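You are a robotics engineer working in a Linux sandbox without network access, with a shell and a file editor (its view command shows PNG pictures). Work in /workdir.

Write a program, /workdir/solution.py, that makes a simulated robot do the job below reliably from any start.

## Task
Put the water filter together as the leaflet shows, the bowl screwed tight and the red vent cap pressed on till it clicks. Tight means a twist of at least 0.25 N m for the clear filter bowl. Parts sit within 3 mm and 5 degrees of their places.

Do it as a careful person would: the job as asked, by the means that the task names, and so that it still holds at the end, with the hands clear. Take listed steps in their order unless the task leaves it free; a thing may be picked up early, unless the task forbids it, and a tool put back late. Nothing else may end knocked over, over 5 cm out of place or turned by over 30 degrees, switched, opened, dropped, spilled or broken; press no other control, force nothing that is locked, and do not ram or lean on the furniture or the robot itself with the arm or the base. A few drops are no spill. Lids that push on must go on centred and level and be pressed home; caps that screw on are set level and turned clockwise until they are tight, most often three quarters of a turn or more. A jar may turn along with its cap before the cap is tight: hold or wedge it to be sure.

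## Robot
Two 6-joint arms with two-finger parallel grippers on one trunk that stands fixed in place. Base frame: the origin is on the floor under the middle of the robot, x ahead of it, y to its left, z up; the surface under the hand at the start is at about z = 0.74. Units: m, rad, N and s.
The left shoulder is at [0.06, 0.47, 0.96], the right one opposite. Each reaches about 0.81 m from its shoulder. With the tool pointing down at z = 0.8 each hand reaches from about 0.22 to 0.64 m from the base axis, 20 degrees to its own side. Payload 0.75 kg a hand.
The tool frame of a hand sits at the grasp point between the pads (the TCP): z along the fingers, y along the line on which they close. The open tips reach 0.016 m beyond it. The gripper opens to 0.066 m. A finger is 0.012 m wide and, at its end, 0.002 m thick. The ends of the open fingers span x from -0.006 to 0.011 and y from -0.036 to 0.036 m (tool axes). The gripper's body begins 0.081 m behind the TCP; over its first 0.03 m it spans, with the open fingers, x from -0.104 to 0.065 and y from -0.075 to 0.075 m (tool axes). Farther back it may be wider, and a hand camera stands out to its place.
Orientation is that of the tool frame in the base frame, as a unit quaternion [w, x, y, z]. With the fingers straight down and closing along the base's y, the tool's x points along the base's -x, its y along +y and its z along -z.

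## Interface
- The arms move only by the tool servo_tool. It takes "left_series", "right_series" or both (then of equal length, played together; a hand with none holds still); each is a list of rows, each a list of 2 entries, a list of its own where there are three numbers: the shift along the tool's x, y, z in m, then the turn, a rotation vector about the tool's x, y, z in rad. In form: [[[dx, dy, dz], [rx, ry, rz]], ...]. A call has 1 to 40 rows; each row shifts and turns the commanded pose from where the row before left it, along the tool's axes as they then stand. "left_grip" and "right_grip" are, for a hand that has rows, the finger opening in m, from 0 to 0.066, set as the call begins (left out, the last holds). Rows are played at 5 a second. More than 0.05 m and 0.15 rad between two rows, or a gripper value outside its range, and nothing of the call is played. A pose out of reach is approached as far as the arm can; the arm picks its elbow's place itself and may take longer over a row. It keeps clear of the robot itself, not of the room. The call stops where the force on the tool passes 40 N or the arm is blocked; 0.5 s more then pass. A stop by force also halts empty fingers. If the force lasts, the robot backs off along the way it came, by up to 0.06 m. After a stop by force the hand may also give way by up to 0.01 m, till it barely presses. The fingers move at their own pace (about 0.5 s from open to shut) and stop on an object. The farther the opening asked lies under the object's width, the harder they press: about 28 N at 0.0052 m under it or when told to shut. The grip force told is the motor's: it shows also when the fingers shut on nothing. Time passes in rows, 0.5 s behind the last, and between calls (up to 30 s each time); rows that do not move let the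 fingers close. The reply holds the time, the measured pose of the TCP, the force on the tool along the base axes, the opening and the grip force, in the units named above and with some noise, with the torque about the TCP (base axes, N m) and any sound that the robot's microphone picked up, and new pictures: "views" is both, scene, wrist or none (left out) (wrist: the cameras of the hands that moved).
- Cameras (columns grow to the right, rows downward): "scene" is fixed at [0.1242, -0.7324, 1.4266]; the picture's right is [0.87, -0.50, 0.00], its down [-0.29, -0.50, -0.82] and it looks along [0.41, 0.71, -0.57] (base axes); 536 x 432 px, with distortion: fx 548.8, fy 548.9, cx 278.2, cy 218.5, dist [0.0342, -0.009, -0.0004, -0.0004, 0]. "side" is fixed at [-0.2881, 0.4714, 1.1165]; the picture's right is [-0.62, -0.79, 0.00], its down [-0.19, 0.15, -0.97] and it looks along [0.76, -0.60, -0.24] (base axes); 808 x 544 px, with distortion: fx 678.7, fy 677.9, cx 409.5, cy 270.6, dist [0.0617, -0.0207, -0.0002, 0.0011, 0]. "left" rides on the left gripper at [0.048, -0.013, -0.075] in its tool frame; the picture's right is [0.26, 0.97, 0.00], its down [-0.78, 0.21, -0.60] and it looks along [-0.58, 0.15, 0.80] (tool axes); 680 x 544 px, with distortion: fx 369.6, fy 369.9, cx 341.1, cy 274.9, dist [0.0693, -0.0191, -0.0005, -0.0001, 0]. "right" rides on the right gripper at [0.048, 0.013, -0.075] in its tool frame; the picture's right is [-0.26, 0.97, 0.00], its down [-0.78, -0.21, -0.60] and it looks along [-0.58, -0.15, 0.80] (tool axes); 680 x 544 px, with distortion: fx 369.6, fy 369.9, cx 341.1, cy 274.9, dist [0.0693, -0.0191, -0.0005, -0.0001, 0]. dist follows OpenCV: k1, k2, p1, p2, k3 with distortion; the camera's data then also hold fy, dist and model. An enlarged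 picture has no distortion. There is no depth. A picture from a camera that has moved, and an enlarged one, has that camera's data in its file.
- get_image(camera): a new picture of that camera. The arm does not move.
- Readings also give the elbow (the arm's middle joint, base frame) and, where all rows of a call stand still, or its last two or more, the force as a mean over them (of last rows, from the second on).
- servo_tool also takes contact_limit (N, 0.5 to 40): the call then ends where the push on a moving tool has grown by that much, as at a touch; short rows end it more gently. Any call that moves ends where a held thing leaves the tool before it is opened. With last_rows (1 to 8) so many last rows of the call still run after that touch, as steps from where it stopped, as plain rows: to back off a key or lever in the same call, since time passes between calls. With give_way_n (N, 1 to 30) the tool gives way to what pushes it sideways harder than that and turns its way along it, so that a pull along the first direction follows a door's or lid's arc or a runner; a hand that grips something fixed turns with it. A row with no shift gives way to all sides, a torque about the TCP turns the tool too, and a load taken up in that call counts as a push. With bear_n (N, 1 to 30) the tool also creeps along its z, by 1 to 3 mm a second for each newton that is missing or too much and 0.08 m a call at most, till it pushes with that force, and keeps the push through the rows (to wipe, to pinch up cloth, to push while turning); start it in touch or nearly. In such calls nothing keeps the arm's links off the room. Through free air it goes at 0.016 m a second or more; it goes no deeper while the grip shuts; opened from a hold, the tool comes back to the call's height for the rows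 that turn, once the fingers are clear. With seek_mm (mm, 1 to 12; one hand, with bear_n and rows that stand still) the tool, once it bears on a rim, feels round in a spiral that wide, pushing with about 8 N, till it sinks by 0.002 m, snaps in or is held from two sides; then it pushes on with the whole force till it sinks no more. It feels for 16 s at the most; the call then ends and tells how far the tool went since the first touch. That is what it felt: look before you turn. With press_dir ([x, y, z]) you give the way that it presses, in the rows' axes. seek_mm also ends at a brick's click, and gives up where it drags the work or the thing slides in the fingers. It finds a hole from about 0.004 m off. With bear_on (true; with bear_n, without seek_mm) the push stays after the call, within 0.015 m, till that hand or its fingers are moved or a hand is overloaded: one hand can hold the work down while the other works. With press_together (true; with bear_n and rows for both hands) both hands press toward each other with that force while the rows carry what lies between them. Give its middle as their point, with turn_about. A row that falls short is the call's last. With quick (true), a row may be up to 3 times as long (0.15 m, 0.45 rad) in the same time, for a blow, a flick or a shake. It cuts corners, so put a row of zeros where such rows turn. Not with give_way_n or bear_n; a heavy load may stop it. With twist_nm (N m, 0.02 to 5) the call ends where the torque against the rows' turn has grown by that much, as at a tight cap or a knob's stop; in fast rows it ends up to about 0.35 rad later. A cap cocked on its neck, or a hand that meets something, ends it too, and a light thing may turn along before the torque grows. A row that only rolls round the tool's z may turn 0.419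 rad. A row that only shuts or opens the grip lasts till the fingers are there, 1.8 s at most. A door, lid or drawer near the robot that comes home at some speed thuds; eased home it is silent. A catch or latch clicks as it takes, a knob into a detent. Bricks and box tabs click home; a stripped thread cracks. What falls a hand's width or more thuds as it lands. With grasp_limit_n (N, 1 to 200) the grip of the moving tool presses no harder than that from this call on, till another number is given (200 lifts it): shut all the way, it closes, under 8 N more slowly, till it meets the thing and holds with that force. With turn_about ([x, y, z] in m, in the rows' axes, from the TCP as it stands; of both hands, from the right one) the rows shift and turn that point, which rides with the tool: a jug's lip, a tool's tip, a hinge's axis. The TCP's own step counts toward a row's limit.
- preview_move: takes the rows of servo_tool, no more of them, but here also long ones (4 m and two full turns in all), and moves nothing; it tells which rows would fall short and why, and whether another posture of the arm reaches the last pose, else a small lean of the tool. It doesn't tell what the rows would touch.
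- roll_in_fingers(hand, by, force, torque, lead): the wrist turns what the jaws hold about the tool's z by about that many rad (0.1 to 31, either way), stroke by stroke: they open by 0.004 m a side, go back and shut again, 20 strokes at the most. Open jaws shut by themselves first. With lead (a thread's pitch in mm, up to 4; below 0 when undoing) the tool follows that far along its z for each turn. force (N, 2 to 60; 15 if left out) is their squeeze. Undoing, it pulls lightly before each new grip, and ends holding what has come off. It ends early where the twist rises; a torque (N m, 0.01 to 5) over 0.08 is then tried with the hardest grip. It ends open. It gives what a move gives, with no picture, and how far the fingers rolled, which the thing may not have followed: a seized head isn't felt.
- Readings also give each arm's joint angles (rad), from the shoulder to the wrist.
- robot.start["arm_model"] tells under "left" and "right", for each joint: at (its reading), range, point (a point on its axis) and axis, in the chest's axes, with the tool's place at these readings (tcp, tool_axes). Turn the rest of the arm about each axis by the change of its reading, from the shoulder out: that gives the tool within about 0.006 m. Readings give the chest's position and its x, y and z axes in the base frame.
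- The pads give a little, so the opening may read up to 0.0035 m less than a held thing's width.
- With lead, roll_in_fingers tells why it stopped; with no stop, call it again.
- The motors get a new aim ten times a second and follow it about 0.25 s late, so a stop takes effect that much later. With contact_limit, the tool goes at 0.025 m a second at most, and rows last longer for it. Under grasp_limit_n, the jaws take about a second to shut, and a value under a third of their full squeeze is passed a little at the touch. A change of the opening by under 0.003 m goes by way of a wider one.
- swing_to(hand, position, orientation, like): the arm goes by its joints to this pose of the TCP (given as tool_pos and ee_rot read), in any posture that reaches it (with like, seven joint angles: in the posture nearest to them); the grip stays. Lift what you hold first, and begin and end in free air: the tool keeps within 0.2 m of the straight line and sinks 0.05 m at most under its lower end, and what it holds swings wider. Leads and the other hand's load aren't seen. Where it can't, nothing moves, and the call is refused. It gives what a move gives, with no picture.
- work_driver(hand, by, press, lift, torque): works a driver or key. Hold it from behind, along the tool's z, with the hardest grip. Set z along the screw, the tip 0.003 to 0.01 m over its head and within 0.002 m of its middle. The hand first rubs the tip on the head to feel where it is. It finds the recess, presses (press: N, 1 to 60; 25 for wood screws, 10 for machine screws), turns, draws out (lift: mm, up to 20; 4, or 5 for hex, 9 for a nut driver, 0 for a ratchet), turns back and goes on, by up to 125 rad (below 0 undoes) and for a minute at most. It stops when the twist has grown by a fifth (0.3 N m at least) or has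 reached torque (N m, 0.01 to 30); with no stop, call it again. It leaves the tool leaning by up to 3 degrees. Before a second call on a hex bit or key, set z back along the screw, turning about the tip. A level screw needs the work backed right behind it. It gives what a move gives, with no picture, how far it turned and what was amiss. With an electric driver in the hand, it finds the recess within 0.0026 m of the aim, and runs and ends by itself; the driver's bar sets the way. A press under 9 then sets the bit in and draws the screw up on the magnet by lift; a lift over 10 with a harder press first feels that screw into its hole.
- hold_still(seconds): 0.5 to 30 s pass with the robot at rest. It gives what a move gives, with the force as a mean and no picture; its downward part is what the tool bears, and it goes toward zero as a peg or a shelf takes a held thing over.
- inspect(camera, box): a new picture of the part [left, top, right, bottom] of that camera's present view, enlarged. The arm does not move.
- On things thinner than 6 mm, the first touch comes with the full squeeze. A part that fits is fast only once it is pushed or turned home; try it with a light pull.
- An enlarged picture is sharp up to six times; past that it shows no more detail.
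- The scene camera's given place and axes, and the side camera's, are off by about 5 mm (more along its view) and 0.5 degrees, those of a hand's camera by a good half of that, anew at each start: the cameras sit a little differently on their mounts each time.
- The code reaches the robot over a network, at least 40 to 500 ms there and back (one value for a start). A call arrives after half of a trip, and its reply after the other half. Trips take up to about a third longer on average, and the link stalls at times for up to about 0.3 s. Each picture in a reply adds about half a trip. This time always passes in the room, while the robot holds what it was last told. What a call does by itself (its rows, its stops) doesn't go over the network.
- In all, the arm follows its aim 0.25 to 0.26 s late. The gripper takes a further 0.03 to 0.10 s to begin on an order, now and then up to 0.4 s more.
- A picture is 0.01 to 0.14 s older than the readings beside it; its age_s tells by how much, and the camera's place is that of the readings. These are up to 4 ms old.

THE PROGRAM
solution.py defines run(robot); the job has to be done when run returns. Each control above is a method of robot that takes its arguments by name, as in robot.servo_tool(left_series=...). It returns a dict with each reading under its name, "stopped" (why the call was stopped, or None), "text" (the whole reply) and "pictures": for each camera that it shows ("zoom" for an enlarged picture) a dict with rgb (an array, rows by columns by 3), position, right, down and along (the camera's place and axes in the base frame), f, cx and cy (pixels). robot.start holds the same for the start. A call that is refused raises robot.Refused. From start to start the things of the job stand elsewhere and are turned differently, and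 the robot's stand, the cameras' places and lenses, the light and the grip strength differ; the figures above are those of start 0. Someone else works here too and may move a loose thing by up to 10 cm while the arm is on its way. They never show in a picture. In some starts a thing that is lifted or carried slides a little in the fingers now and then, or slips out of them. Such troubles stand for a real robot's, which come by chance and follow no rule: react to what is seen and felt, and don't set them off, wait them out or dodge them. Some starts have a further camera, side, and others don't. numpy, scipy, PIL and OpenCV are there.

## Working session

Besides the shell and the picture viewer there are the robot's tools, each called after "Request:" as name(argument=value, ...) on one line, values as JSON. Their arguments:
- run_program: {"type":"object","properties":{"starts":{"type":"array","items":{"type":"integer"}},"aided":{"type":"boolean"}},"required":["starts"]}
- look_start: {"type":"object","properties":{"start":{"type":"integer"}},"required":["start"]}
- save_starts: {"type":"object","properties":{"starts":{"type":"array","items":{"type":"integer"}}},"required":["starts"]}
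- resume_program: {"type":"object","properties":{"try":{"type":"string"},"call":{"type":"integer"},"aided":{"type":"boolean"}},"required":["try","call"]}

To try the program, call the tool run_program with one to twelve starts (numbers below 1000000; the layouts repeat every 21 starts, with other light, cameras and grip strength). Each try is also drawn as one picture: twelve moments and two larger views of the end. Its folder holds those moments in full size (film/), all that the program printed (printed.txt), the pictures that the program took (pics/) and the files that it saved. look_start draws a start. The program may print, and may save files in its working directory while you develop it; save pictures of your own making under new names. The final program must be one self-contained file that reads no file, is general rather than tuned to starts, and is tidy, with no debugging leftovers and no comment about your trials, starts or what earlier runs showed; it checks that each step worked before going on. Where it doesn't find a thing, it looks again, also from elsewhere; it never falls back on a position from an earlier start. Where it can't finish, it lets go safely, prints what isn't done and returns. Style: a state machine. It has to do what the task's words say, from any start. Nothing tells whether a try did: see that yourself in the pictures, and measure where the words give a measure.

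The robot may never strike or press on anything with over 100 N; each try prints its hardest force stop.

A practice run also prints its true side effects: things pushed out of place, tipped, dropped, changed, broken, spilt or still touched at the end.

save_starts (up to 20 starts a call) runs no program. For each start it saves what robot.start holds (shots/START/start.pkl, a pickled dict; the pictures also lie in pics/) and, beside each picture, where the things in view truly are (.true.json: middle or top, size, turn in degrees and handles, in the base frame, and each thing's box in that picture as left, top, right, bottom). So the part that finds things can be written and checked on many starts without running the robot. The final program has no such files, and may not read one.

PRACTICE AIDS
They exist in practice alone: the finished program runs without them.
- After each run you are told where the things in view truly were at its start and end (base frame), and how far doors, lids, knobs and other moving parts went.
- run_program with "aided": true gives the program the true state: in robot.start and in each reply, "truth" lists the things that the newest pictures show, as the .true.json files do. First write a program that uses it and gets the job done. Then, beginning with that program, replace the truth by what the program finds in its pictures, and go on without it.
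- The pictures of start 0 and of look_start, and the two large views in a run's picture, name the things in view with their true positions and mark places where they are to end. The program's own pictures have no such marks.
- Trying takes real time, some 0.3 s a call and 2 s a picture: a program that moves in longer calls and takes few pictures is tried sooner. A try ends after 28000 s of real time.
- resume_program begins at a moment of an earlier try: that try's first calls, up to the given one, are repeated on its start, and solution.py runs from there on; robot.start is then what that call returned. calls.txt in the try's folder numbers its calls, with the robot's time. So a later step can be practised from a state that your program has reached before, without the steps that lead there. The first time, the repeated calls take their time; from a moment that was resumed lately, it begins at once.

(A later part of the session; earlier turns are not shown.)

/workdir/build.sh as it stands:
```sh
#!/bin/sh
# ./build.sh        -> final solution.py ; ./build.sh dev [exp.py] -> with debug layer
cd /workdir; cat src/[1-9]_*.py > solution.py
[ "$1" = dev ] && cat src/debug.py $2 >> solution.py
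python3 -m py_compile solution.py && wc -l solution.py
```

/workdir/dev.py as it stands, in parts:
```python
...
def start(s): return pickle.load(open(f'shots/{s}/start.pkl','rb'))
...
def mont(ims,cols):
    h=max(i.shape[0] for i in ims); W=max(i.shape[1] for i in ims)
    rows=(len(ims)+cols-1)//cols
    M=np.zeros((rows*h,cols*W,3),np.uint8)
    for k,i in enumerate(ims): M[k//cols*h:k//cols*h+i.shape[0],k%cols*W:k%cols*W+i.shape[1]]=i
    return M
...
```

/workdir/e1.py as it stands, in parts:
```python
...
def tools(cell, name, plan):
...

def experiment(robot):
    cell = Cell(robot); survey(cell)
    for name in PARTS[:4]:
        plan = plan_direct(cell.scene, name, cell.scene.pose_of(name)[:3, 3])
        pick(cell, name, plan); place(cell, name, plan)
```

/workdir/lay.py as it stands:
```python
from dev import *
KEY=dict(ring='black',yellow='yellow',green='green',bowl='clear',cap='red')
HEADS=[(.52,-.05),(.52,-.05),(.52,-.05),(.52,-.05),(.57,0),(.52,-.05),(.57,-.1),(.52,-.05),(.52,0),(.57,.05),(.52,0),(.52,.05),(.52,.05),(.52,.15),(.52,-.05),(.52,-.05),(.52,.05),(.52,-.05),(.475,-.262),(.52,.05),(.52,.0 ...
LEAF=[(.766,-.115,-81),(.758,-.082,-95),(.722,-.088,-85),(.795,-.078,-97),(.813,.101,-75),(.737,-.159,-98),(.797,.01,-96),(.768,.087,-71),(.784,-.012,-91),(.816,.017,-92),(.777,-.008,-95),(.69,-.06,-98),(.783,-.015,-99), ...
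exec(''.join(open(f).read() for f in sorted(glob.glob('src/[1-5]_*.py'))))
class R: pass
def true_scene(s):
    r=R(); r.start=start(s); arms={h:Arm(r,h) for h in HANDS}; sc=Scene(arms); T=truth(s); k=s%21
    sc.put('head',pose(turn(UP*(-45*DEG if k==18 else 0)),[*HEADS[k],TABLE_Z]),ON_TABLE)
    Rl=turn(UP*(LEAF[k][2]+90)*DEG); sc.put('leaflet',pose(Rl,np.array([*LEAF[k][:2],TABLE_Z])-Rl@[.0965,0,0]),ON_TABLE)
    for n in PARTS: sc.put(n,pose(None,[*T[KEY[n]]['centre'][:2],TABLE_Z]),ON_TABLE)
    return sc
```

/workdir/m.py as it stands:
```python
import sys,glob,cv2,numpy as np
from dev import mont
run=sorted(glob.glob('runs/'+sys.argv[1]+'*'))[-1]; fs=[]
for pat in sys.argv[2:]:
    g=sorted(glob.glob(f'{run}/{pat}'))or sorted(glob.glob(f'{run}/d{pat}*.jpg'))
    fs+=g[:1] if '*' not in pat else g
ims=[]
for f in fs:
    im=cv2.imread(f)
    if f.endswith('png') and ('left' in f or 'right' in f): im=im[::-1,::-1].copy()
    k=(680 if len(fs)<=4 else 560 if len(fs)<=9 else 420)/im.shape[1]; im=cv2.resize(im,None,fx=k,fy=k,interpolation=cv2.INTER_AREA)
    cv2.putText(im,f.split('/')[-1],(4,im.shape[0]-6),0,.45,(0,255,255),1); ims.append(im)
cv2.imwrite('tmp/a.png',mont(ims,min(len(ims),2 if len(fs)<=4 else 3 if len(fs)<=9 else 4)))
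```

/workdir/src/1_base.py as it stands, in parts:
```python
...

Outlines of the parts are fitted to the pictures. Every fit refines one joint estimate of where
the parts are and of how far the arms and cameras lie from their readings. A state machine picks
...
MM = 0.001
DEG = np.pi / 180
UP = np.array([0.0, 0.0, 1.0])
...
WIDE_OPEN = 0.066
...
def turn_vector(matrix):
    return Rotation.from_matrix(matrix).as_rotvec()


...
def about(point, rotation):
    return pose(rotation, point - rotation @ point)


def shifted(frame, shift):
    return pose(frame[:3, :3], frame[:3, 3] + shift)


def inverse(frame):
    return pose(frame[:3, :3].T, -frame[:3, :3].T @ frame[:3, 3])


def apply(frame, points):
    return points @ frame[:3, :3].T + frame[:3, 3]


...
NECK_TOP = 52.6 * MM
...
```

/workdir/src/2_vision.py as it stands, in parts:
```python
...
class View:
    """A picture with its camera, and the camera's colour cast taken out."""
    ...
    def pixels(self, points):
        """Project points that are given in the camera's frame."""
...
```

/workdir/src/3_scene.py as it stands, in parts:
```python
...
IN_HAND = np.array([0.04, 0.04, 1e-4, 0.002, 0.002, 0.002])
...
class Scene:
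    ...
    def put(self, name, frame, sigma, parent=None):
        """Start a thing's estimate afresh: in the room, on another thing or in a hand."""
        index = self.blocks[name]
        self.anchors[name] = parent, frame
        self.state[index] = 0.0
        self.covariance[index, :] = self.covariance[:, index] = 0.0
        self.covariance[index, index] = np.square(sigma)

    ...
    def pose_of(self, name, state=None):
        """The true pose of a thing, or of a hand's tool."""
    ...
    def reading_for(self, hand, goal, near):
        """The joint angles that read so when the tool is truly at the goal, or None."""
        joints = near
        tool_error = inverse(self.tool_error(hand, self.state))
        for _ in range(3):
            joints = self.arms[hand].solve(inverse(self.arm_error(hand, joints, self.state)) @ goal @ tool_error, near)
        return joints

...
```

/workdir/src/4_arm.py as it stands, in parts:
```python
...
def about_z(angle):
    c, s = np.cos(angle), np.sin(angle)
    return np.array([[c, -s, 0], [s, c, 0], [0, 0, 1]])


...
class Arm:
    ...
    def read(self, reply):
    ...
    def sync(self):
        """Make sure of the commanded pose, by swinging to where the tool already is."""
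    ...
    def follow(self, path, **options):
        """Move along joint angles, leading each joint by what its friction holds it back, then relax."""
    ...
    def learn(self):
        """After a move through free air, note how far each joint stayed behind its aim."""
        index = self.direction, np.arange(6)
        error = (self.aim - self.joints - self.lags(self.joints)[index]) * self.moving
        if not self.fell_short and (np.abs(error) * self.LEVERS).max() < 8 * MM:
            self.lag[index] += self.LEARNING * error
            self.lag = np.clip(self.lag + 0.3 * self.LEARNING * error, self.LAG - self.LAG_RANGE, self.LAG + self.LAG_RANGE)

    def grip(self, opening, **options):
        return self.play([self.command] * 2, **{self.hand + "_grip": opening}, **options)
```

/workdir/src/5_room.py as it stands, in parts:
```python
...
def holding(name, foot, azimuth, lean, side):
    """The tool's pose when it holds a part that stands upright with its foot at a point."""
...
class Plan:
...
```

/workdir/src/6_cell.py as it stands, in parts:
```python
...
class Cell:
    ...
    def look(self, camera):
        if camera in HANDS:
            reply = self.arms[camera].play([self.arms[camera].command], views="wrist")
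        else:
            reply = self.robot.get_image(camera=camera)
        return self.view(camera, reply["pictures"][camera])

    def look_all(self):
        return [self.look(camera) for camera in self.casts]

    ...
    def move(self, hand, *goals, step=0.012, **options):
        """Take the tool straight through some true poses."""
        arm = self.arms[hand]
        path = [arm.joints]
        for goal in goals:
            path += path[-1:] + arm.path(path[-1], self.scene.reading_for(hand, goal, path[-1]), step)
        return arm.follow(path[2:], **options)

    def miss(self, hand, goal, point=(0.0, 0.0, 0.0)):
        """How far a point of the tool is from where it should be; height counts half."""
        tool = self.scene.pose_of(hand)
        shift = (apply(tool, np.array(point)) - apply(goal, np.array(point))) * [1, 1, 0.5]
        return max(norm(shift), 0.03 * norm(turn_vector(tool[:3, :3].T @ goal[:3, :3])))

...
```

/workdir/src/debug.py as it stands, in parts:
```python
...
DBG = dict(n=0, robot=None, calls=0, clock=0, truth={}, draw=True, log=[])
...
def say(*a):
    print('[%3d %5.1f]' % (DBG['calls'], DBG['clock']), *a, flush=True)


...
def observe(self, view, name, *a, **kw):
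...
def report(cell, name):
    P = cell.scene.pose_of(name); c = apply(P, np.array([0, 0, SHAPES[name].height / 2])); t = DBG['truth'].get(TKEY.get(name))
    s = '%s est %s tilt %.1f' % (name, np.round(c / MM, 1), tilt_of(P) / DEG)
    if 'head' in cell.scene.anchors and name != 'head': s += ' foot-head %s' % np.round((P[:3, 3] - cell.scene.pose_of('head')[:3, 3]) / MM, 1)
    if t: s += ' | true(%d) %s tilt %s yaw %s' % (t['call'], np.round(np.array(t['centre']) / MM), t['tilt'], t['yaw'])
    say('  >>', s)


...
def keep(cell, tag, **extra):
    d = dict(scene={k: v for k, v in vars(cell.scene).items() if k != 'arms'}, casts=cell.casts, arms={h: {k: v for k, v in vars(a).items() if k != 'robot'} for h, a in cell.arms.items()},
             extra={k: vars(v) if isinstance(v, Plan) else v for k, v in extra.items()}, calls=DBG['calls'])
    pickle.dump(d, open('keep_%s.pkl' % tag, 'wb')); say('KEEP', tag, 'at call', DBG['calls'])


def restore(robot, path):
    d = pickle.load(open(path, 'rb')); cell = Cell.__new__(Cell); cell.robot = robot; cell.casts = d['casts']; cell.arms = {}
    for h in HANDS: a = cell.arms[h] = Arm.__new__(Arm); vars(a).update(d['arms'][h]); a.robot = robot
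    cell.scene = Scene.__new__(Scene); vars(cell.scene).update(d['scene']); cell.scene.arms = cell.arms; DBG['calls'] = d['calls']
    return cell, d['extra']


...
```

```bash
cd /workdir && cat > t12.py <<'E'
from lay import *
ims=[]
for s in range(21):
    sc=true_scene(s); r=start(s); best=None
    for cam in ('scene','side'):
        if cam not in r['pictures']: continue
        v=View(cam,r['pictures'][cam])
        c=apply(sc.pose_of('leaflet'),np.array([[.152,.21,.265],[.152,-.21,.265],[0,-.21,0],[0,.21,0]]))
        px=v.pixels(apply(inverse(v.read_pose),c)); a=cv2.contourArea(px.astype(np.float32))
        if best is None or a>best[0]: best=a,px,v
    _,px,v=best
    H=cv2.getPerspectiveTransform(px.astype(np.float32),np.float32([[20,15],[360,15],[360,215],[20,215]]))
    im=cv2.warpPerspective(v.rgb.astype(np.uint8)[:,:,::-1],H,(380,230),flags=cv2.INTER_CUBIC); cv2.putText(im,str(s),(2,225),0,.6,(0,0,255),2); ims.append(im)
cv2.imwrite('tmp/a.png',mont(ims,4))
E
OMP_NUM_THREADS=1 python3 t12.py
```

```text
(no output)
```

View /workdir/tmp/a.png

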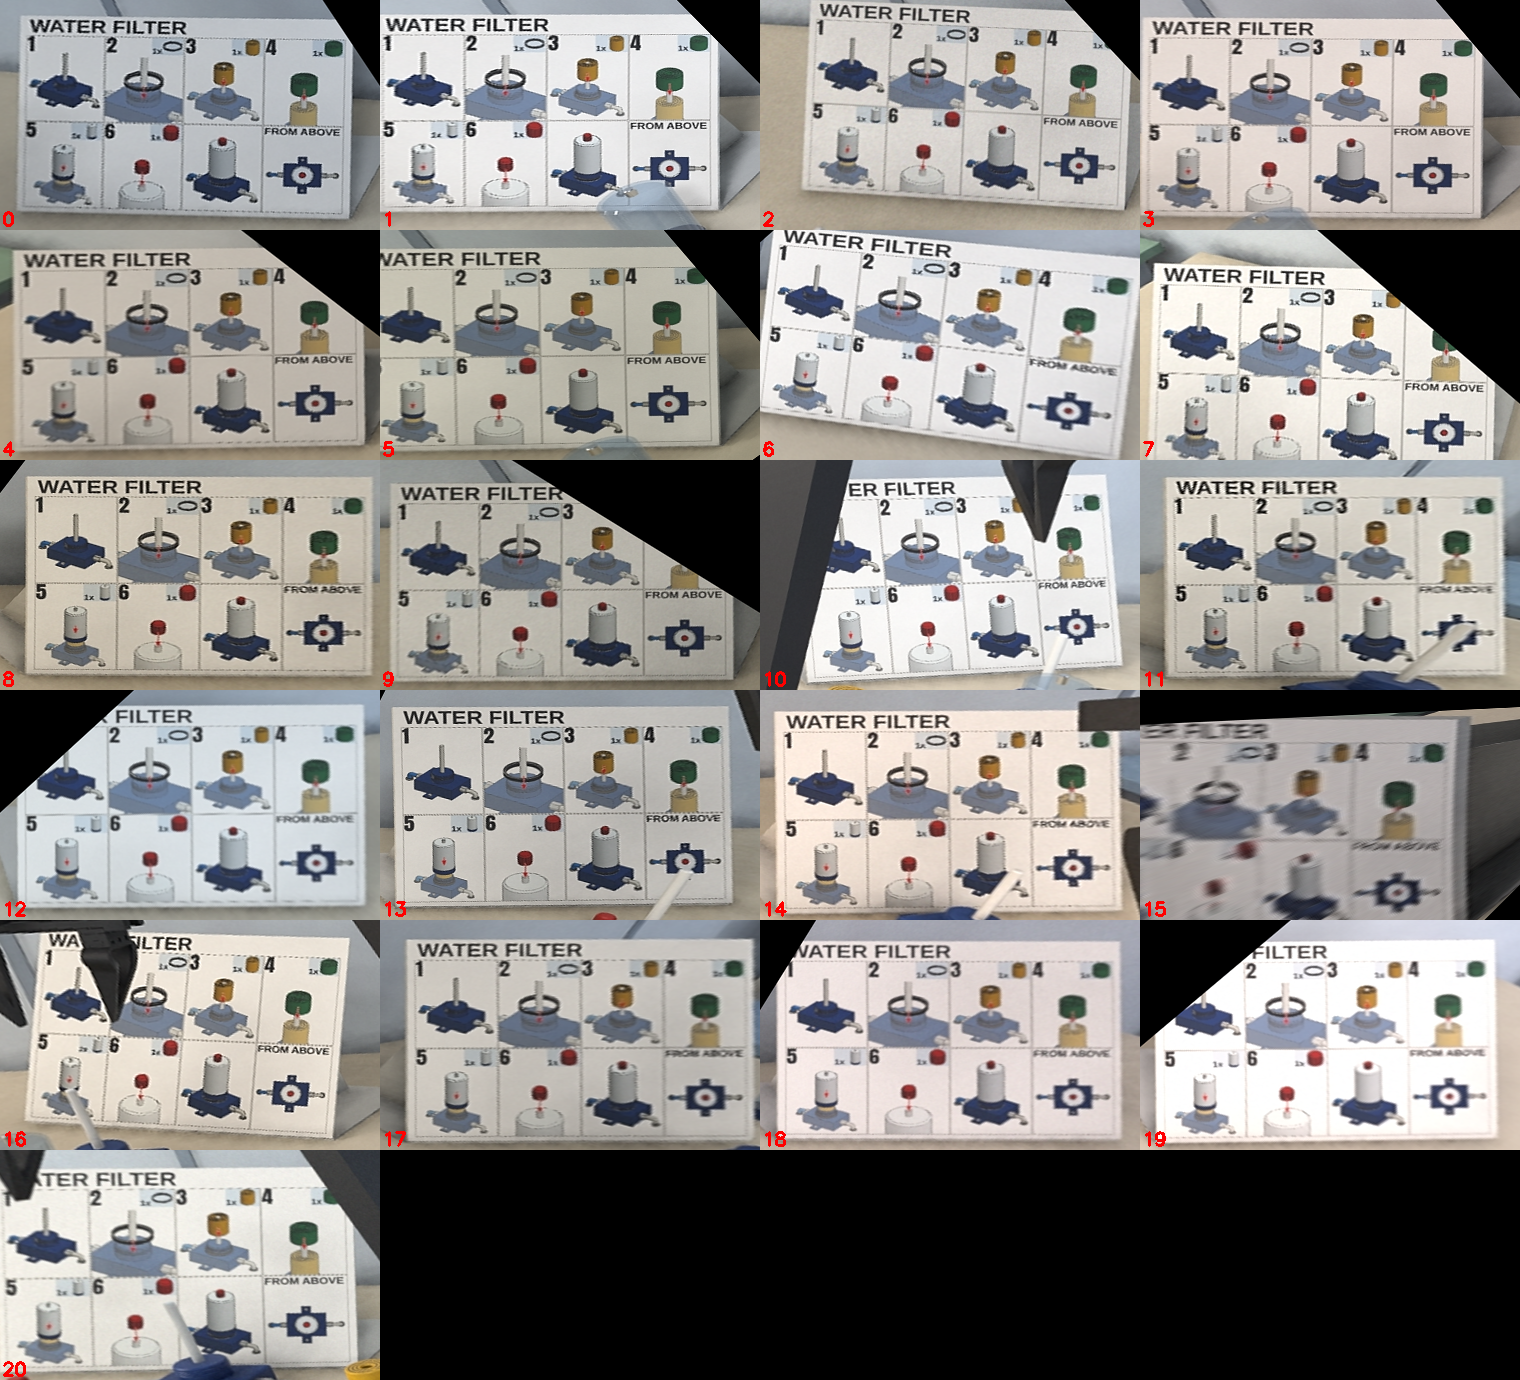

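```bash
cd /workdir; cut -c1-230 runs/013_start1/printed.txt | tail -18; tail -5 runs/013_start1/calls.txt | cut -c1-200; python3 m.py 013 d153; python3 -c "
import pickle;r=pickle.load(open('shots/1/start.pkl','rb'));print(r['arm_model']['right']['range'])"
```

```text
[142 356.8]   >> bowl est [495.  -71.7 944.2] tilt 0.5 foot-head [-21.8 -21.1 144.9] | true(142) [498. -71. 944.] tilt 1 yaw -141.0
[143 359.5]    mv right to [517. -50. 939.] err [-0.6 -0.3 -0.3] deg [-0.   0.3  0. ] aim-q [ -4  -6 -16   6  -5  -9] F [-7 -6 -4] M [ 0.25 -0.22 -0.02] op 58.0/31
[144 360.6]      obs bowl right ok sup 0.77 n 150 sur 0.3 d(mm) [-0.1 -0.   0. ] rot 0.1
[144 360.6]   >> bowl est [516.1 -51.3 944. ] tilt 0.3 foot-head [ -0.9  -0.4 144.7] | true(144) [519. -51. 944.] tilt 1 yaw -141.0
[145 363.6]    mv right to [517. -50. 933.] err [ 0.5 -0.7 -0.4] deg [-0.1  0.1 -0.3] aim-q [ 1 -7 -2 -3 -7 -1] F [ 1  2 -1] M [-0.25  0.2   0.  ] op 58.0/31
[146 366.5]    mv right to [517. -50. 933.] err [-0.3  0.3 -2. ] deg [-0.   0.1  0.2] aim-q [  1 -10  -4   6  -2  -6] F [8 8 1] M [-0.25  0.24  0.03] op 58.0/31
[147 369.6]    mv right to [517. -50. 933.] err [ 0.1 -0.8 -0.1] deg [-0.2  0.   0.1] aim-q [-1 -8 -3 -6 -8  8] F [ 1  1 -1] M [-0.24  0.14 -0.01] op 58.0/32
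[148 372.5]    mv right to [517. -50. 933.] err [1.  0.6 0.7] deg [ 0.2 -0.1 -0.2] aim-q [  1 -11   1  10  -5   2] F [-3 -2 -2] M [ 0.22 -0.13 -0.04] op 58.0/31
[149 375.8]    mv right to [517. -50. 922.] err [-0.3 -1.1 -1.6] deg [-0.3  0.3 -0. ] aim-q [ -3 -11  -1   9 -10  -9] F [ 1  1 -2] M [ 0.01 -0.05 -0.01] op 58.0/31
[150 376.9]      obs bowl right ok sup 0.78 n 153 sur 0.3 d(mm) [ 0.1 -0.1 -0. ] rot 0.2
[150 376.9]   >> bowl est [516.2 -51.8 925.5] tilt 0.2 foot-head [ -0.5  -0.6 126.3] | true(150) [520. -51. 926.] tilt 1 yaw -141.0
[150 376.9] ENTERED at try 0
[151 380.5]    mv right to [517. -50. 855.] err [-0.3 -1.  -0.2] deg [-0.3  0.1  0.1] aim-q [  1  -9   0  -2 -11  -4] F [0 0 0] M [-0.21  0.15  0.04] op 58.0/30
[152 383.4]    mv right to [517. -50. 855.] err [ 0.2 -0.4 -0.2] deg [ 0.1  0.1 -0.1] aim-q [  3 -10   0   4  -8   1] F [-3 -2 -1] M [-0.03 -0.08  0.04] op 58.0/30
[153 384.5]      obs bowl right ok sup 0.81 n 105 sur 1.2 d(mm) [-0.4  0.2 -0.3] rot 0.6
[153 384.5]      obs head right ok sup 0.98 n 50 sur 0.6 d(mm) [-0.1 -0.  -0.1] rot 0.0
[153 384.5]   >> bowl est [516.3 -52.  859.5] tilt 0.6 foot-head [-0.2 -0.2 60.3] | true(153) [520. -51. 860.] tilt 1 yaw -141.0
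[153 384.5] KEEP bowl at call 153
149 375.8 s servo_tool
150 376.9 s servo_tool
151 380.5 s servo_tool
152 383.4 s servo_tool
153 384.5 s servo_tool
[[-3.05433, 3.05433], [-1.81514, 1.22173], [0.0, 0.0], [0.03491, 3.10669], [-3.05433, 3.05433], [-1.8326, 2.19911], [-3.05433, 3.05433]]Traceback (most recent call last):
  File "/workdir/m.py", line 13, in <module>
    cv2.imwrite('tmp/a.png',mont(ims,min(len(ims),2 if len(fs)<=4 else 3 if len(fs)<=9 else 4)))
                            ~~~~^^^^^^^^^^^^^^^^^^^^^^^^^^^^^^^^^^^^^^^^^^^^^^^^^^^^^^^^^^^^^^^
  File "/workdir/dev.py", line 15, in mont
    h=max(i.shape[0] for i in ims); W=max(i.shape[1] for i in ims)
ValueError: max() iterable argument is empty
```

View /workdir/tmp/a.png

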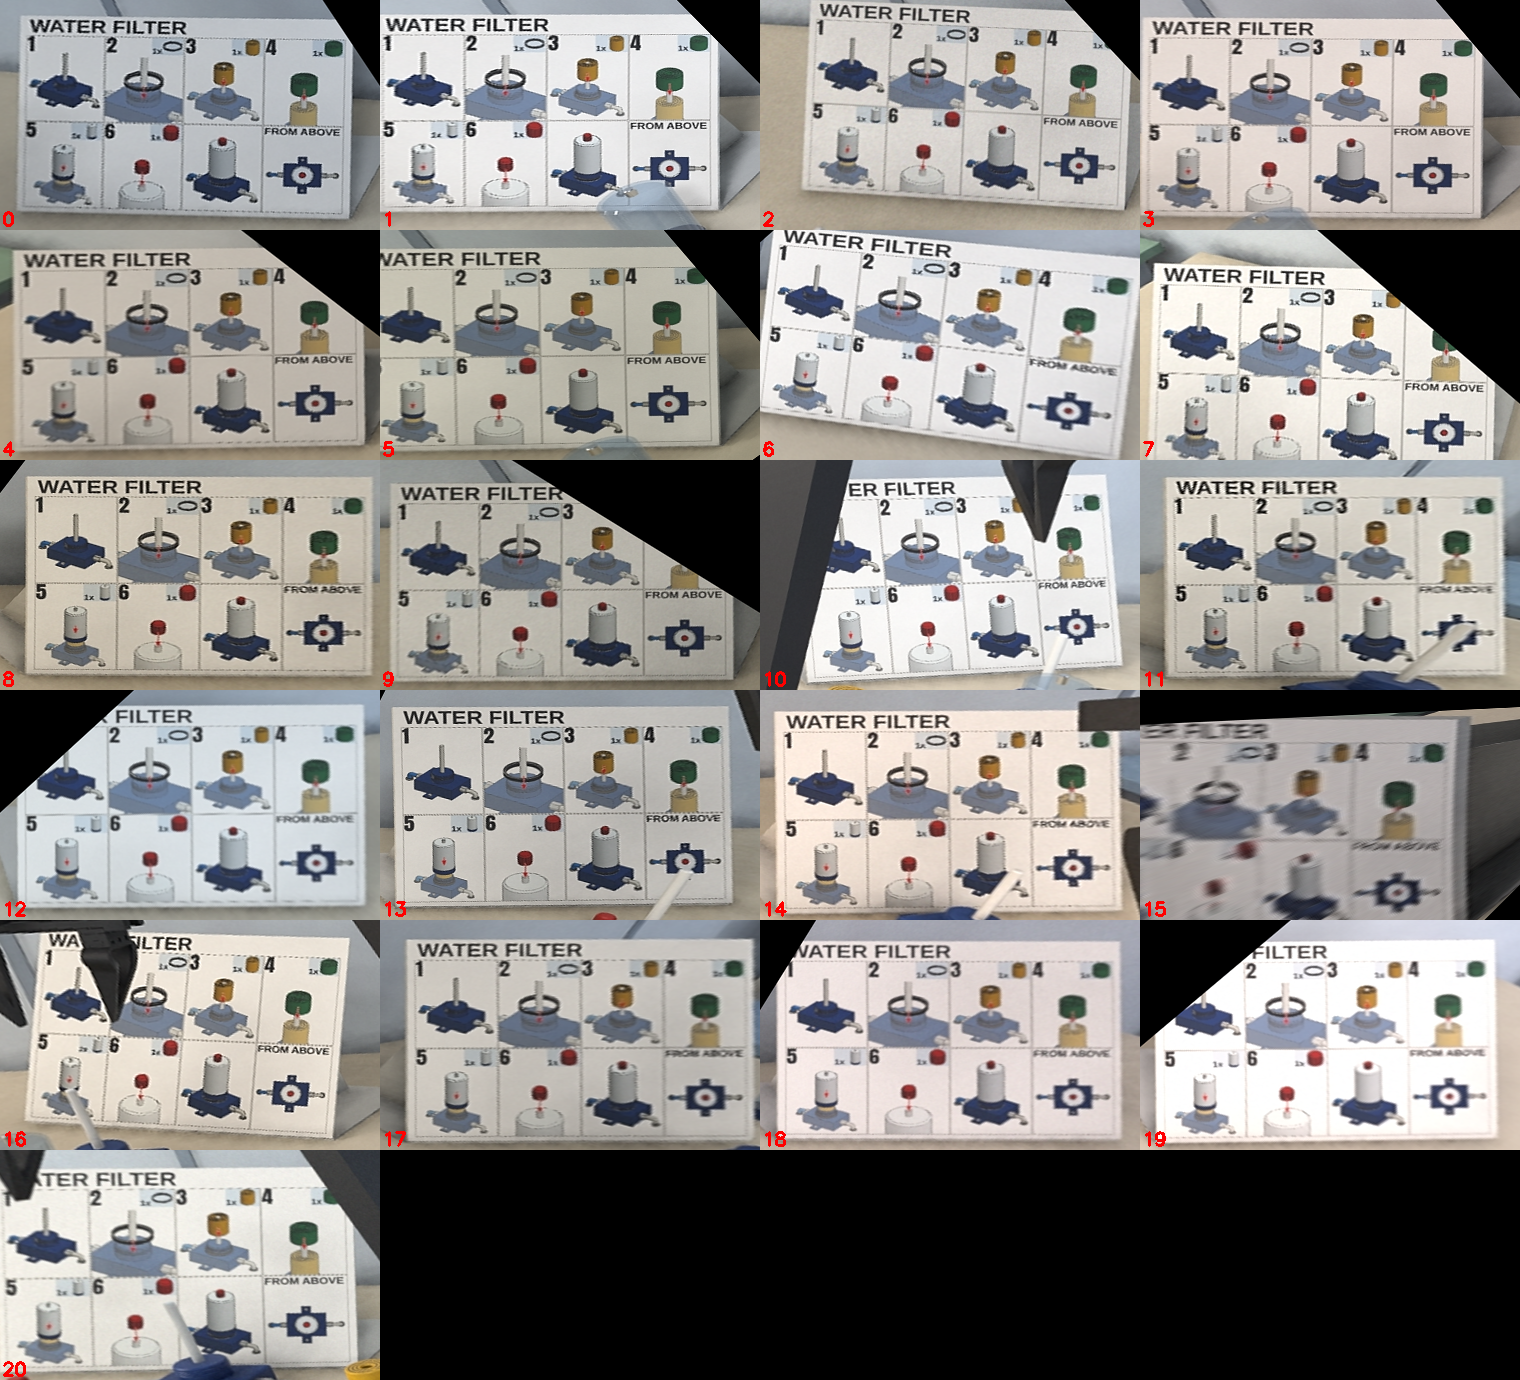

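```bash
cd /workdir && python3 - <<'E'
s=open('e1.py').read()
open('e0.py','w').write(s[:s.index('def experiment')])
E
cat > e3.py <<'E'


def experiment(robot):
    cell, extra = restore(robot, '/workdir/runs/013_start1/keep_bowl.pkl'); plan = Plan(**extra['plan'])
    scene, hand = cell.scene, plan.hand; arm = cell.arms[hand]; name = 'bowl'
    at, see, height, settle = tools(cell, name, plan)
    for h in (2, -4, -10, -16):
        cell.move(hand, at(NECK_TOP + h * MM), step=.002); see()
    h = height()
    axis = lambda: scene.pose_of('head')[:3, 3]
    def stroke(angle, sink=0.0, step=4 * DEG, **kw):
        start = scene.pose_of(hand); path = [arm.joints]; n = int(abs(angle) / step) + 1
        for k in range(1, n + 1):
            goal = shifted(about(axis(), about_z(angle * k / n)) @ start, -sink * min(1, 3 * k / n) * UP)
            path.append(scene.reading_for(hand, goal, path[-1]))
        r = arm.follow(path[1:], **kw); T = scene.pose_of(hand)
        say('stroke', round(angle / DEG), 'went', np.round(turn_vector(T[:3, :3] @ start[:3, :3].T) / DEG, 1), 'err', np.round((T[:3, 3] - goal[:3, 3]) / MM, 1), 'F', arm.force, 'M', arm.torque, 'q', np.round(arm.joints, 2), 'op', arm.opening)
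    stroke(-40 * DEG, .003, twist_nm=.4); see()
    for k in range(7):
        arm.grip(WIDE_OPEN)
        scene.put(name, inverse(scene.pose_of('head')) @ scene.pose_of(name), [.02, .02, 1e-4, .001, .001, .002], 'head')
        view = cell.look(hand); scene.observe(view, name); scene.observe(view, 'head'); report(cell, name)
        if not arm.synced: arm.sync()
        foot = scene.pose_of(name)[:3, 3]
        goals = [holding(name, foot, a * DEG, 35 * DEG, 1) for a in np.linspace(np.arctan2(*scene.pose_of(hand)[1::-1, 2]) / DEG, 80, 14)]
        path = [arm.joints]
        for g in goals: path.append(scene.reading_for(hand, g, path[-1]))
        arm.follow(path[1:]); arm.learn(); say('miss', cell.miss(hand, goals[-1]))
        view = cell.look(hand); scene.observe(view, name); scene.observe(view, 'head'); report(cell, name)
        arm.grip(0.0); say('closed', arm.opening, arm.squeeze)
        scene.put(name, inverse(scene.pose_of(hand)) @ scene.pose_of(name), IN_HAND, hand)
        stroke(-76 * DEG, .003, twist_nm=.4); see()
        if arm.fell_short: break
    keep(cell, 'tight', plan=plan)
E
cat e0.py e3.py > tmp/e.py; ./build.sh dev tmp/e.py
```

```text
1552 solution.py
```

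Request:
resume_program(try="013_start1", call=153, aided=true)

```text
start 1: the program ran to its end; ended at 537 s after 59 calls; force stops 0; side effects: filter bowl is still touched; picture: runs/014_start1/film.png
truly, at the start (base frame, m): black seal ring middle [0.425, -0.067, 0.744], turned 76.0 degrees; yellow softener cartridge middle [0.362, -0.223, 0.764], turned 169.0 degrees; green carbon cartridge middle [0.48, 0.314, 0.756], turned 60.0 degrees; clear filter bowl middle [0.584, -0.244, 0.799], turned -175.0 degrees; red vent cap middle [0.516, 0.242, 0.748], turned 163.0 degrees
truly, at the end (base frame, m): black seal ring middle [0.52, -0.05, 0.774], turned 45.0 degrees; yellow softener cartridge middle [0.521, -0.049, 0.817], turned -158.0 degrees; green carbon cartridge middle [0.52, -0.05, 0.857], turned 31.0 degrees; clear filter bowl middle [0.52, -0.05, 0.842], turned -1.0 degrees; red vent cap middle [0.516, 0.242, 0.748], turned 163.0 degrees; leaflet middle [0.76, -0.049, 0.873], turned -94.0 degrees
right ok sup 0.91 n 97 sur 0.7 d(mm) [ 0.  -0.1 -0.1] rot 0.0
[198 500.0]   >> bowl est [515.2 -51.8 838.4] tilt 0.3 foot-head [-1.  -0.3 39.2] | true(198) [520. -50. 843.] tilt 0 yaw 153.0
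[200 503.0]      obs bowl right NO sup 0.47 n 91 sur 0.7 d(mm) [ 0.2 -0.5  0. ] rot 0.4
[200 503.0]      obs head right ok sup 0.92 n 97 sur 0.4 d(mm) [-0.1 -0.  -0. ] rot 0.0
[200 503.0]   >> bowl est [515.3 -51.3 838.5] tilt 0.5 foot-head [-0.8  0.3 39.3] | true(200) [520. -50. 843.] tilt 0 yaw 153.0
[201 508.0] miss 0.001027703145200198
[202 509.1]      obs bowl right ok sup 0.92 n 108 sur 0.8 d(mm) [ 0.6 -0.4  0.5] rot 0.4
[202 509.1]      obs head right ok sup 0.88 n 75 sur 0.7 d(mm) [-0.1  0.1 -0. ] rot 0.1
[202 509.1]   >> bowl est [516.  -51.9 839. ] tilt 0.4 foot-head [-0.4 -0.2 39.8] | true(202) [520. -50. 843.] tilt 0 yaw 153.0
[203 511.6] closed 0.058 31.1
[204 517.6] stroke -76 went [ -0.    0.  -76.5] err [-0.2 -0.8  2.4] F [-1.   1.4  4.5] M [-0.45  0.18 -0.22] q [ 0.88  0.83  1.17 -0.62  0.78  1.15] op 0.058
[205 518.7]      obs bowl right NO sup 0.38 n 56 sur 0.2 d(mm) [-0.2  0.2 -0.4] rot 0.3
[205 518.7]      obs head right ok sup 0.93 n 100 sur 0.5 d(mm) [ 0.   0.1 -0.1] rot 0.0
[205 518.7]   >> bowl est [515.5 -51.8 838.4] tilt 0.4 foot-head [-0.6 -0.4 39.2] | true(205) [520. -50. 843.] tilt 0 yaw 76.0
[207 521.8]      obs bowl right NO sup 0.51 n 99 sur 1.6 d(mm) [ 1.5  0.1 -0.4] rot 0.6
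[207 521.8]      obs head right ok sup 0.92 n 98 sur 0.2 d(mm) [-0. -0. -0.] rot 0.0
[207 521.8]   >> bowl est [515.6 -50.4 838.5] tilt 0.7 foot-head [-0.4  1.3 39.3] | true(207) [520. -50. 843.] tilt 0 yaw 76.0
[208 526.7] miss 0.0006391032622091545
[209 527.9]      obs bowl right ok sup 0.91 n 105 sur 1.4 d(mm) [ 1.3  0.4 -0.4] rot 0.5
[209 527.9]      obs head right ok sup 0.89 n 75 sur 0.7 d(mm) [-0.   0.1  0.2] rot 0.0
[209 527.9]   >> bowl est [516.2 -51.7 838.1] tilt 0.5 foot-head [-0.3  0.1 38.9] | true(209) [520. -50. 843.] tilt 0 yaw 76.0
[210 530.0] closed 0.058 30.7
[211 535.6] stroke -76 went [ -0.   -0.  -76.4] err [-0.5 -0.8  2.3] F [-0.8 -0.8  2. ] M [-0.41  0.1  -0.14] q [ 0.87  0.84  1.16 -0.62  0.78  1.15] op 0.058
[212 536.7]      obs bowl right NO sup 0.32 n 43 sur 0.2 d(mm) [ 0.1  0.1 -0.2] rot 0.4
[212 536.7]      obs head right ok sup 0.91 n 97 sur 0.6 d(mm) [ 0.1 -0.   0.1] rot 0.0
[212 536.7]   >> bowl est [515.6 -51.9 837.4] tilt 0.5 foot-head [-0.3 -0.5 38.2] | true(212) [520. -50. 842.] tilt 0 yaw -1.0
[212 536.7] KEEP tight at call 212
```

```bash
cd /workdir && grep -v "obs " runs/014_start1/printed.txt | cut -c1-220; python3 m.py 014 156 162 164 168 205 209 212
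```

```text
[154 387.1]    mv right to [518. -50. 850.] err [0.8 0.2 0.5] deg [-0.1  0.   0.2] aim-q [  3 -12  -8  -9 -11  12] F [-2 -1  0] M [-0.26  0.16 -0.02] op 58.0/32
[155 388.2]   >> bowl est [517.1 -50.6 854.6] tilt 0.3 foot-head [ 0.6  0.7 55.4] | true(155) [521. -49. 855.] tilt 1 yaw -141.0
[156 391.2]    mv right to [518. -50. 844.] err [-0.9 -0.  -1.6] deg [-0.1  0.1  0.3] aim-q [  2 -11  -2 -13  -7  15] F [-2 -1 -3] M [-0.01 -0.29  0.02] op 58.0/31
[157 392.3]   >> bowl est [515.4 -51.4 846.1] tilt 0.1 foot-head [-1.3 -0.4 46.9] | true(157) [520. -50. 847.] tilt 0 yaw -141.0
[158 395.1]    mv right to [518. -49. 838.] err [-0.8 -0.3  4. ] deg [-0.   0.1 -0.5] aim-q [ -1  -1 -17   8 -16 -18] F [-11  -8   6] M [ 0.29 -0.06  0.  ] op 58.0/31
[159 396.3]   >> bowl est [515.7 -51.4 845.9] tilt 0.2 foot-head [-1.  -0.4 46.7] | true(159) [520. -50. 847.] tilt 0 yaw -142.0
[160 399.7]    mv right to [518. -49. 832.] err [-0.4 -0.1 10. ] deg [ 0.6 -0.1 -0.4] aim-q [ -5  11  -6   8 -15 -20] F [-12 -11   8] M [0.38 0.08 0.02] op 57.6/29
[161 400.8]   >> bowl est [515.7 -51.5 846. ] tilt 0.2 foot-head [-0.8 -0.3 46.7] | true(161) [520. -50. 847.] tilt 0 yaw -143.0
[162 405.3] stroke -40 went [  0.2  -0.1 -39.5] err [-0.2 -0.3  2.9] F [ -8.3 -10.3  -0.4] M [ 0.14 -0.24  0.28] q [ 0.88  0.82  1.17 -0.65  0.79  1.18] op 0.0576
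[163 406.4]   >> bowl est [515.2 -51.2 845.9] tilt 0.4 foot-head [-0.9 -0.  46.7] | true(163) [520. -50. 847.] tilt 0 yaw 178.0
[165 410.5]   >> bowl est [515.5 -51.3 846.1] tilt 0.6 foot-head [-0.4 -0.  46.9] | true(165) [520. -50. 847.] tilt 0 yaw 178.0
[166 415.4] miss 0.002360475342975471
[167 416.5]   >> bowl est [515.9 -51.9 842.4] tilt 0.5 foot-head [-0.6 -0.2 43.1] | true(167) [520. -50. 847.] tilt 0 yaw 178.0
[168 418.7] closed 0.0576 30.8
[169 424.3] stroke -76 went [ -0.1   0.2 -75.7] err [-0.4 -0.8  2.6] F [ -7.9 -11.5   0. ] M [ 0.1  -0.34  0.16] q [ 0.87  0.82  1.16 -0.59  0.79  1.1 ] op 0.0576
[170 425.4]   >> bowl est [515.3 -51.5 841.9] tilt 0.3 foot-head [-0.9 -0.2 42.7] | true(170) [520. -50. 846.] tilt 0 yaw 100.0
[172 428.7]   >> bowl est [515.8 -51.  841.6] tilt 0.7 foot-head [-1.3 -0.3 42.3] | true(172) [520. -50. 846.] tilt 0 yaw 100.0
[173 433.9] miss 0.0029857363089820736
[174 435.0]   >> bowl est [515.9 -51.5 841.5] tilt 0.5 foot-head [-1.  -0.5 42.3] | true(174) [520. -50. 846.] tilt 0 yaw 100.0
[175 437.6] closed 0.058 30.8
[176 443.1] stroke -76 went [ -0.1   0.1 -75.9] err [-0.6 -0.7  2.2] F [-4.8 -3.8  0.3] M [-0.06 -0.1   0.02] q [ 0.88  0.82  1.17 -0.61  0.79  1.13] op 0.058
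[177 444.3]   >> bowl est [515.5 -51.4 840.7] tilt 0.5 foot-head [-1.5  0.2 41.5] | true(177) [520. -50. 845.] tilt 0 yaw 23.0
[179 447.5]   >> bowl est [515.6 -51.2 840.8] tilt 0.6 foot-head [-1.4  0.5 41.6] | true(179) [520. -50. 845.] tilt 0 yaw 23.0
[180 452.5] miss 0.002479913037283174
[181 453.6]   >> bowl est [516.  -52.1 840.2] tilt 0.5 foot-head [-0.5 -0.4 41. ] | true(181) [520. -50. 845.] tilt 0 yaw 23.0
[182 455.8] closed 0.0572 31.5
[183 461.4] stroke -76 went [ -0.2   0.2 -76.5] err [ 0.1 -0.6  2.2] F [-1.3 -0.5  5.3] M [-0.19 -0.03 -0.06] q [ 0.88  0.84  1.15 -0.61  0.79  1.14] op 0.0572
[184 462.5]   >> bowl est [515.6 -51.7 839.5] tilt 0.2 foot-head [-0.7 -0.3 40.3] | true(184) [520. -50. 845.] tilt 0 yaw -55.0
[186 465.7]   >> bowl est [515.7 -50.3 839.8] tilt 0.6 foot-head [-0.3  1.4 40.5] | true(186) [520. -50. 845.] tilt 0 yaw -55.0
[187 470.5] miss 0.0012994882743705414
[188 471.6]   >> bowl est [516.  -51.8 839.9] tilt 0.5 foot-head [-0.4  0.1 40.7] | true(188) [520. -50. 845.] tilt 0 yaw -54.0
[189 473.7] closed 0.058 30.6
[190 479.3] stroke -76 went [ -0.    0.1 -76.1] err [-0.6 -0.9  2.2] F [-2.1 -1.9  2.5] M [-0.3  -0.02 -0.2 ] q [ 0.87  0.83  1.16 -0.62  0.78  1.13] op 0.058
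[191 480.4]   >> bowl est [515.3 -51.8 839.2] tilt 0.4 foot-head [-0.8 -0.4 40. ] | true(191) [520. -50. 844.] tilt 0 yaw -131.0
[193 483.7]   >> bowl est [515.3 -51.7 839.2] tilt 0.6 foot-head [-0.8  0.1 40. ] | true(193) [520. -50. 844.] tilt 0 yaw -131.0
[194 488.6] miss 0.0007320043730144486
[195 489.8]   >> bowl est [516.2 -51.9 839.4] tilt 0.5 foot-head [-0.3 -0.1 40.1] | true(195) [520. -50. 844.] tilt 0 yaw -131.0
[196 492.5] closed 0.0572 30.7
[197 498.9] stroke -76 went [ -0.1   0.2 -76.3] err [-0.6 -0.6  2.1] F [1.2 3.5 4.8] M [-0.41  0.23 -0.19] q [ 0.88  0.84  1.16 -0.61  0.79  1.14] op 0.0572
[198 500.0]   >> bowl est [515.2 -51.8 838.4] tilt 0.3 foot-head [-1.  -0.3 39.2] | true(198) [520. -50. 843.] tilt 0 yaw 153.0
[200 503.0]   >> bowl est [515.3 -51.3 838.5] tilt 0.5 foot-head [-0.8  0.3 39.3] | true(200) [520. -50. 843.] tilt 0 yaw 153.0
[201 508.0] miss 0.001027703145200198
[202 509.1]   >> bowl est [516.  -51.9 839. ] tilt 0.4 foot-head [-0.4 -0.2 39.8] | true(202) [520. -50. 843.] tilt 0 yaw 153.0
[203 511.6] closed 0.058 31.1
[204 517.6] stroke -76 went [ -0.    0.  -76.5] err [-0.2 -0.8  2.4] F [-1.   1.4  4.5] M [-0.45  0.18 -0.22] q [ 0.88  0.83  1.17 -0.62  0.78  1.15] op 0.058
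[205 518.7]   >> bowl est [515.5 -51.8 838.4] tilt 0.4 foot-head [-0.6 -0.4 39.2] | true(205) [520. -50. 843.] tilt 0 yaw 76.0
[207 521.8]   >> bowl est [515.6 -50.4 838.5] tilt 0.7 foot-head [-0.4  1.3 39.3] | true(207) [520. -50. 843.] tilt 0 yaw 76.0
[208 526.7] miss 0.0006391032622091545
[209 527.9]   >> bowl est [516.2 -51.7 838.1] tilt 0.5 foot-head [-0.3  0.1 38.9] | true(209) [520. -50. 843.] tilt 0 yaw 76.0
[210 530.0] closed 0.058 30.7
[211 535.6] stroke -76 went [ -0.   -0.  -76.4] err [-0.5 -0.8  2.3] F [-0.8 -0.8  2. ] M [-0.41  0.1  -0.14] q [ 0.87  0.84  1.16 -0.62  0.78  1.15] op 0.058
[212 536.7]   >> bowl est [515.6 -51.9 837.4] tilt 0.5 foot-head [-0.3 -0.5 38.2] | true(212) [520. -50. 842.] tilt 0 yaw -1.0
[212 536.7] KEEP tight at call 212
```

View /workdir/runs/014_start1/film.png

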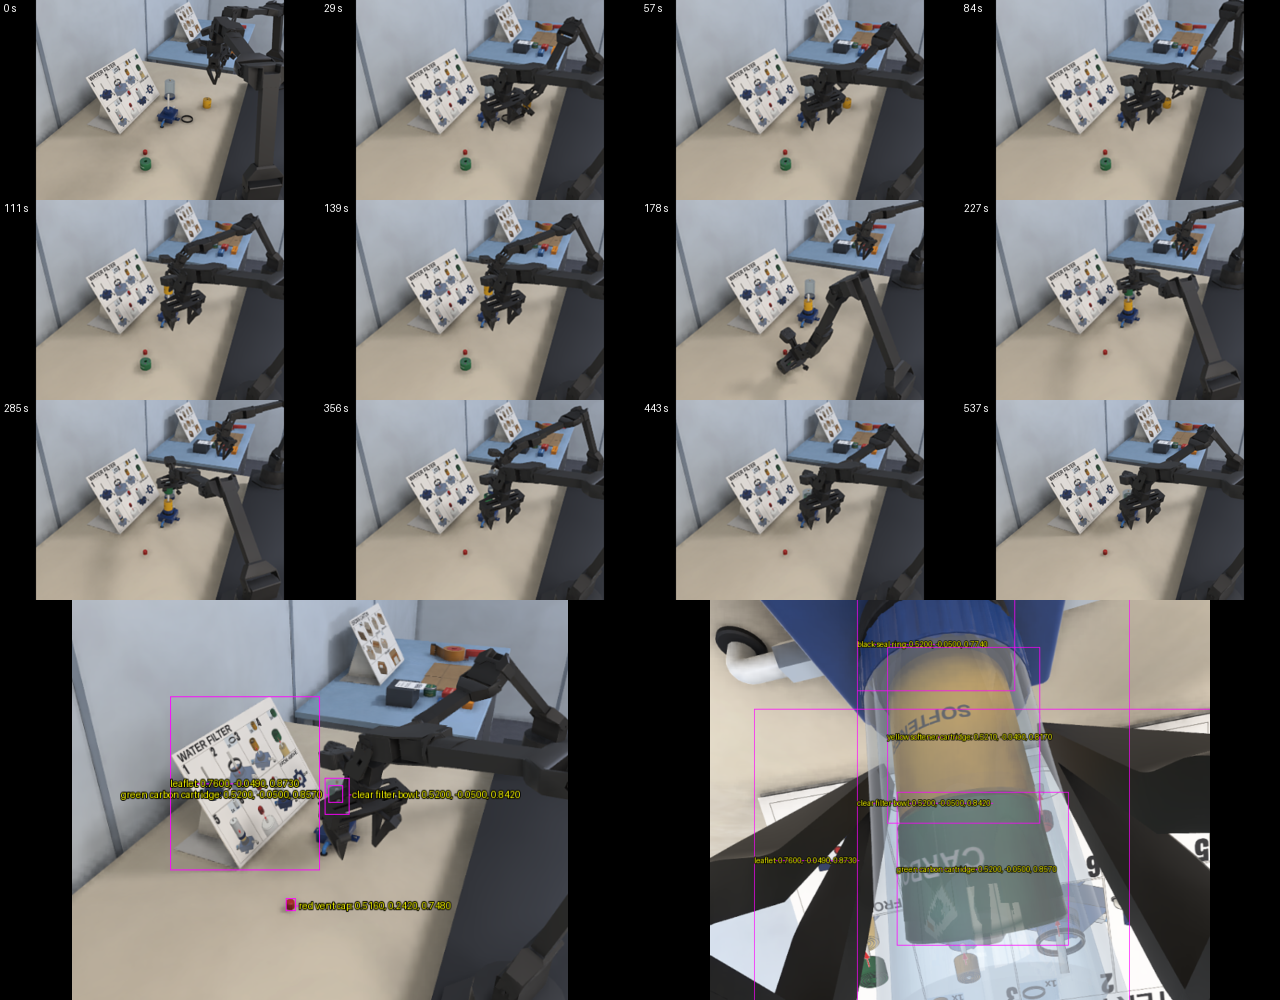

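```bash
cd /workdir && python3 - <<'E'
s=open('e3.py').read()
s=s.replace("013_start1/keep_bowl","014_start1/keep_tight").replace("    for h in (2, -4, -10, -16):\n        cell.move(hand, at(NECK_TOP + h * MM), step=.002); see()\n","").replace("    stroke(-40 * DEG, .003, twist_nm=.4); see()\n","").replace("range(7)","range(12)")
s=s.replace("    keep(cell, 'tight'","    say(DBG['last']['text']); cell.look_all(); keep(cell, 'tight'")
open('e4.py','w').write(s)
E
cat e0.py e4.py > tmp/e.py; ./build.sh dev tmp/e.py; ls runs/014_start1/*.jpg | head -3; tail -2 runs/014_start1/calls.txt
```

```text
1549 solution.py
runs/014_start1/d155_001_right_bowl.jpg
runs/014_start1/d155_002_right_head.jpg
runs/014_start1/d157_003_right_bowl.jpg
211 535.6 s servo_tool
212 536.7 s servo_tool
```

Request:
resume_program(try="014_start1", call=212, aided=true)

```text
start 1: the program ran to its end; ended at 749 s after 93 calls; force stops 0; side effects: filter bowl is still touched; picture: runs/015_start1/film.png
truly, at the start (base frame, m): black seal ring middle [0.425, -0.067, 0.744], turned 76.0 degrees; yellow softener cartridge middle [0.362, -0.223, 0.764], turned 169.0 degrees; green carbon cartridge middle [0.48, 0.314, 0.756], turned 60.0 degrees; clear filter bowl middle [0.584, -0.244, 0.799], turned -175.0 degrees; red vent cap middle [0.516, 0.242, 0.748], turned 163.0 degrees
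truly, at the end (base frame, m): black seal ring middle [0.52, -0.05, 0.774], turned 46.0 degrees; yellow softener cartridge middle [0.521, -0.049, 0.817], turned -158.0 degrees; green carbon cartridge middle [0.52, -0.05, 0.857], turned 31.0 degrees; clear filter bowl middle [0.52, -0.05, 0.838], turned -150.0 degrees; red vent cap middle [0.516, 0.242, 0.748], turned 163.0 degrees; leaflet middle [0.76, -0.049, 0.873], turned -94.0 degrees
 sup 0.89 n 70 sur 0.6 d(mm) [-0.1  0.1 -0.1] rot 0.0
[293 728.2]   >> bowl est [516.  -51.8 841.9] tilt 0.3 foot-head [-0.3 -0.5 42.6] | true(293) [520. -50. 838.] tilt 0 yaw -150.0
[295 731.6]      obs bowl right ok sup 0.91 n 129 sur 4.0 d(mm) [ 2.5  2.4 -3.4] rot 1.5
[295 731.6]      obs head right ok sup 0.86 n 70 sur 0.5 d(mm) [ 0.   0.1 -0. ] rot 0.0
[295 731.6]   >> bowl est [516.2 -50.  838.6] tilt 1.6 foot-head [-0.3  2.8 39.4] | true(295) [520. -50. 838.] tilt 0 yaw -150.0
[297 737.7] miss 0.0008617261385077475
[298 738.8]      obs bowl right ok sup 0.87 n 87 sur 2.6 d(mm) [-0.2 -0.1  0.5] rot 0.4
[298 738.8]      obs head right ok sup 0.90 n 73 sur 0.4 d(mm) [-0.1  0.  -0. ] rot 0.0
[298 738.8]   >> bowl est [516.2 -50.3 838.8] tilt 1.8 foot-head [-0.4  2.8 39.6] | true(298) [520. -50. 838.] tilt 0 yaw -150.0
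[299 741.5] closed 0.0576 30.6
[300 742.8]    !! servo_tool stopped in row 2 (right hand): the torque grew by the amount asked; the commanded pose is now the measured one ['stopped in row 2 (right hand): the torque grew by the amount asked; the commanded pose is now the measured one']
[300 742.8] stroke -76 went [ 0.  -0.7 -1.1] err [-3.6  1.9  3. ] F [-7.6 -2.6  0.5] M [ 0.01 -0.46 -0.31] q [ 0.62  0.82  1.19  0.62  0.73 -1.17] op 0.058
[301 743.9]      obs bowl right ok sup 0.85 n 88 sur 1.5 d(mm) [ 2.2 -1.3 -1.4] rot 1.4
[301 743.9]      obs head right ok sup 0.88 n 71 sur 0.9 d(mm) [-0.2  0.1 -0. ] rot 0.0
[301 743.9]   >> bowl est [517.  -49.8 837.4] tilt 2.9 foot-head [ 2.6  3.5 38.2] | true(301) [520. -50. 838.] tilt 0 yaw -150.0
[301 743.9] clock: 743.9
left_tool_pos: [0.3399, 0.3312, 1.0079]
left_ee_rot: [0.101, 0.309, 0.945, -0.027]
left_force: [0.2, 0.4, -0.6]
left_mean force: [-0.1, 0.28, 0.08]
left_wrist_torque: [0.01, -0.02, 0.03]
left_opening: 0.0659
left_grip_force: 0.0
left_joint angles: [0.443, -0.269, 0.0, 2.047, 0.03, 1.155, -0.201]
left_elbow: [0.0399, 0.4801, 1.265]
right_tool_pos: [0.5213, -0.0479, 0.8327]
right_ee_rot: [0.25, -0.615, 0.725, 0.183]
right_force: [-7.3, -4.1, 0.6]
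right_mean force: [-8.29, -3.52, 0.18]
right_wrist_torque: [0.07, -0.54, -0.39]
right_opening: 0.0576
right_grip_force: 30.9
right_joint angles: [0.616, 0.82, 0.0, 1.185, 0.618, 0.733, -1.173]
right_elbow: [0.2719, -0.32, 1.121]
right joints allow a turn about the tool's z of: [4.189, -1.745]
chest position: [0.0001, 0.0004, 0.96]
chest axes: [[1.0, 0.0, -0.0002], [0.0, 1.0, -0.0001], [0.0002, 0.0001, 1.0]]
[305 747.7] KEEP tight at call 305
```

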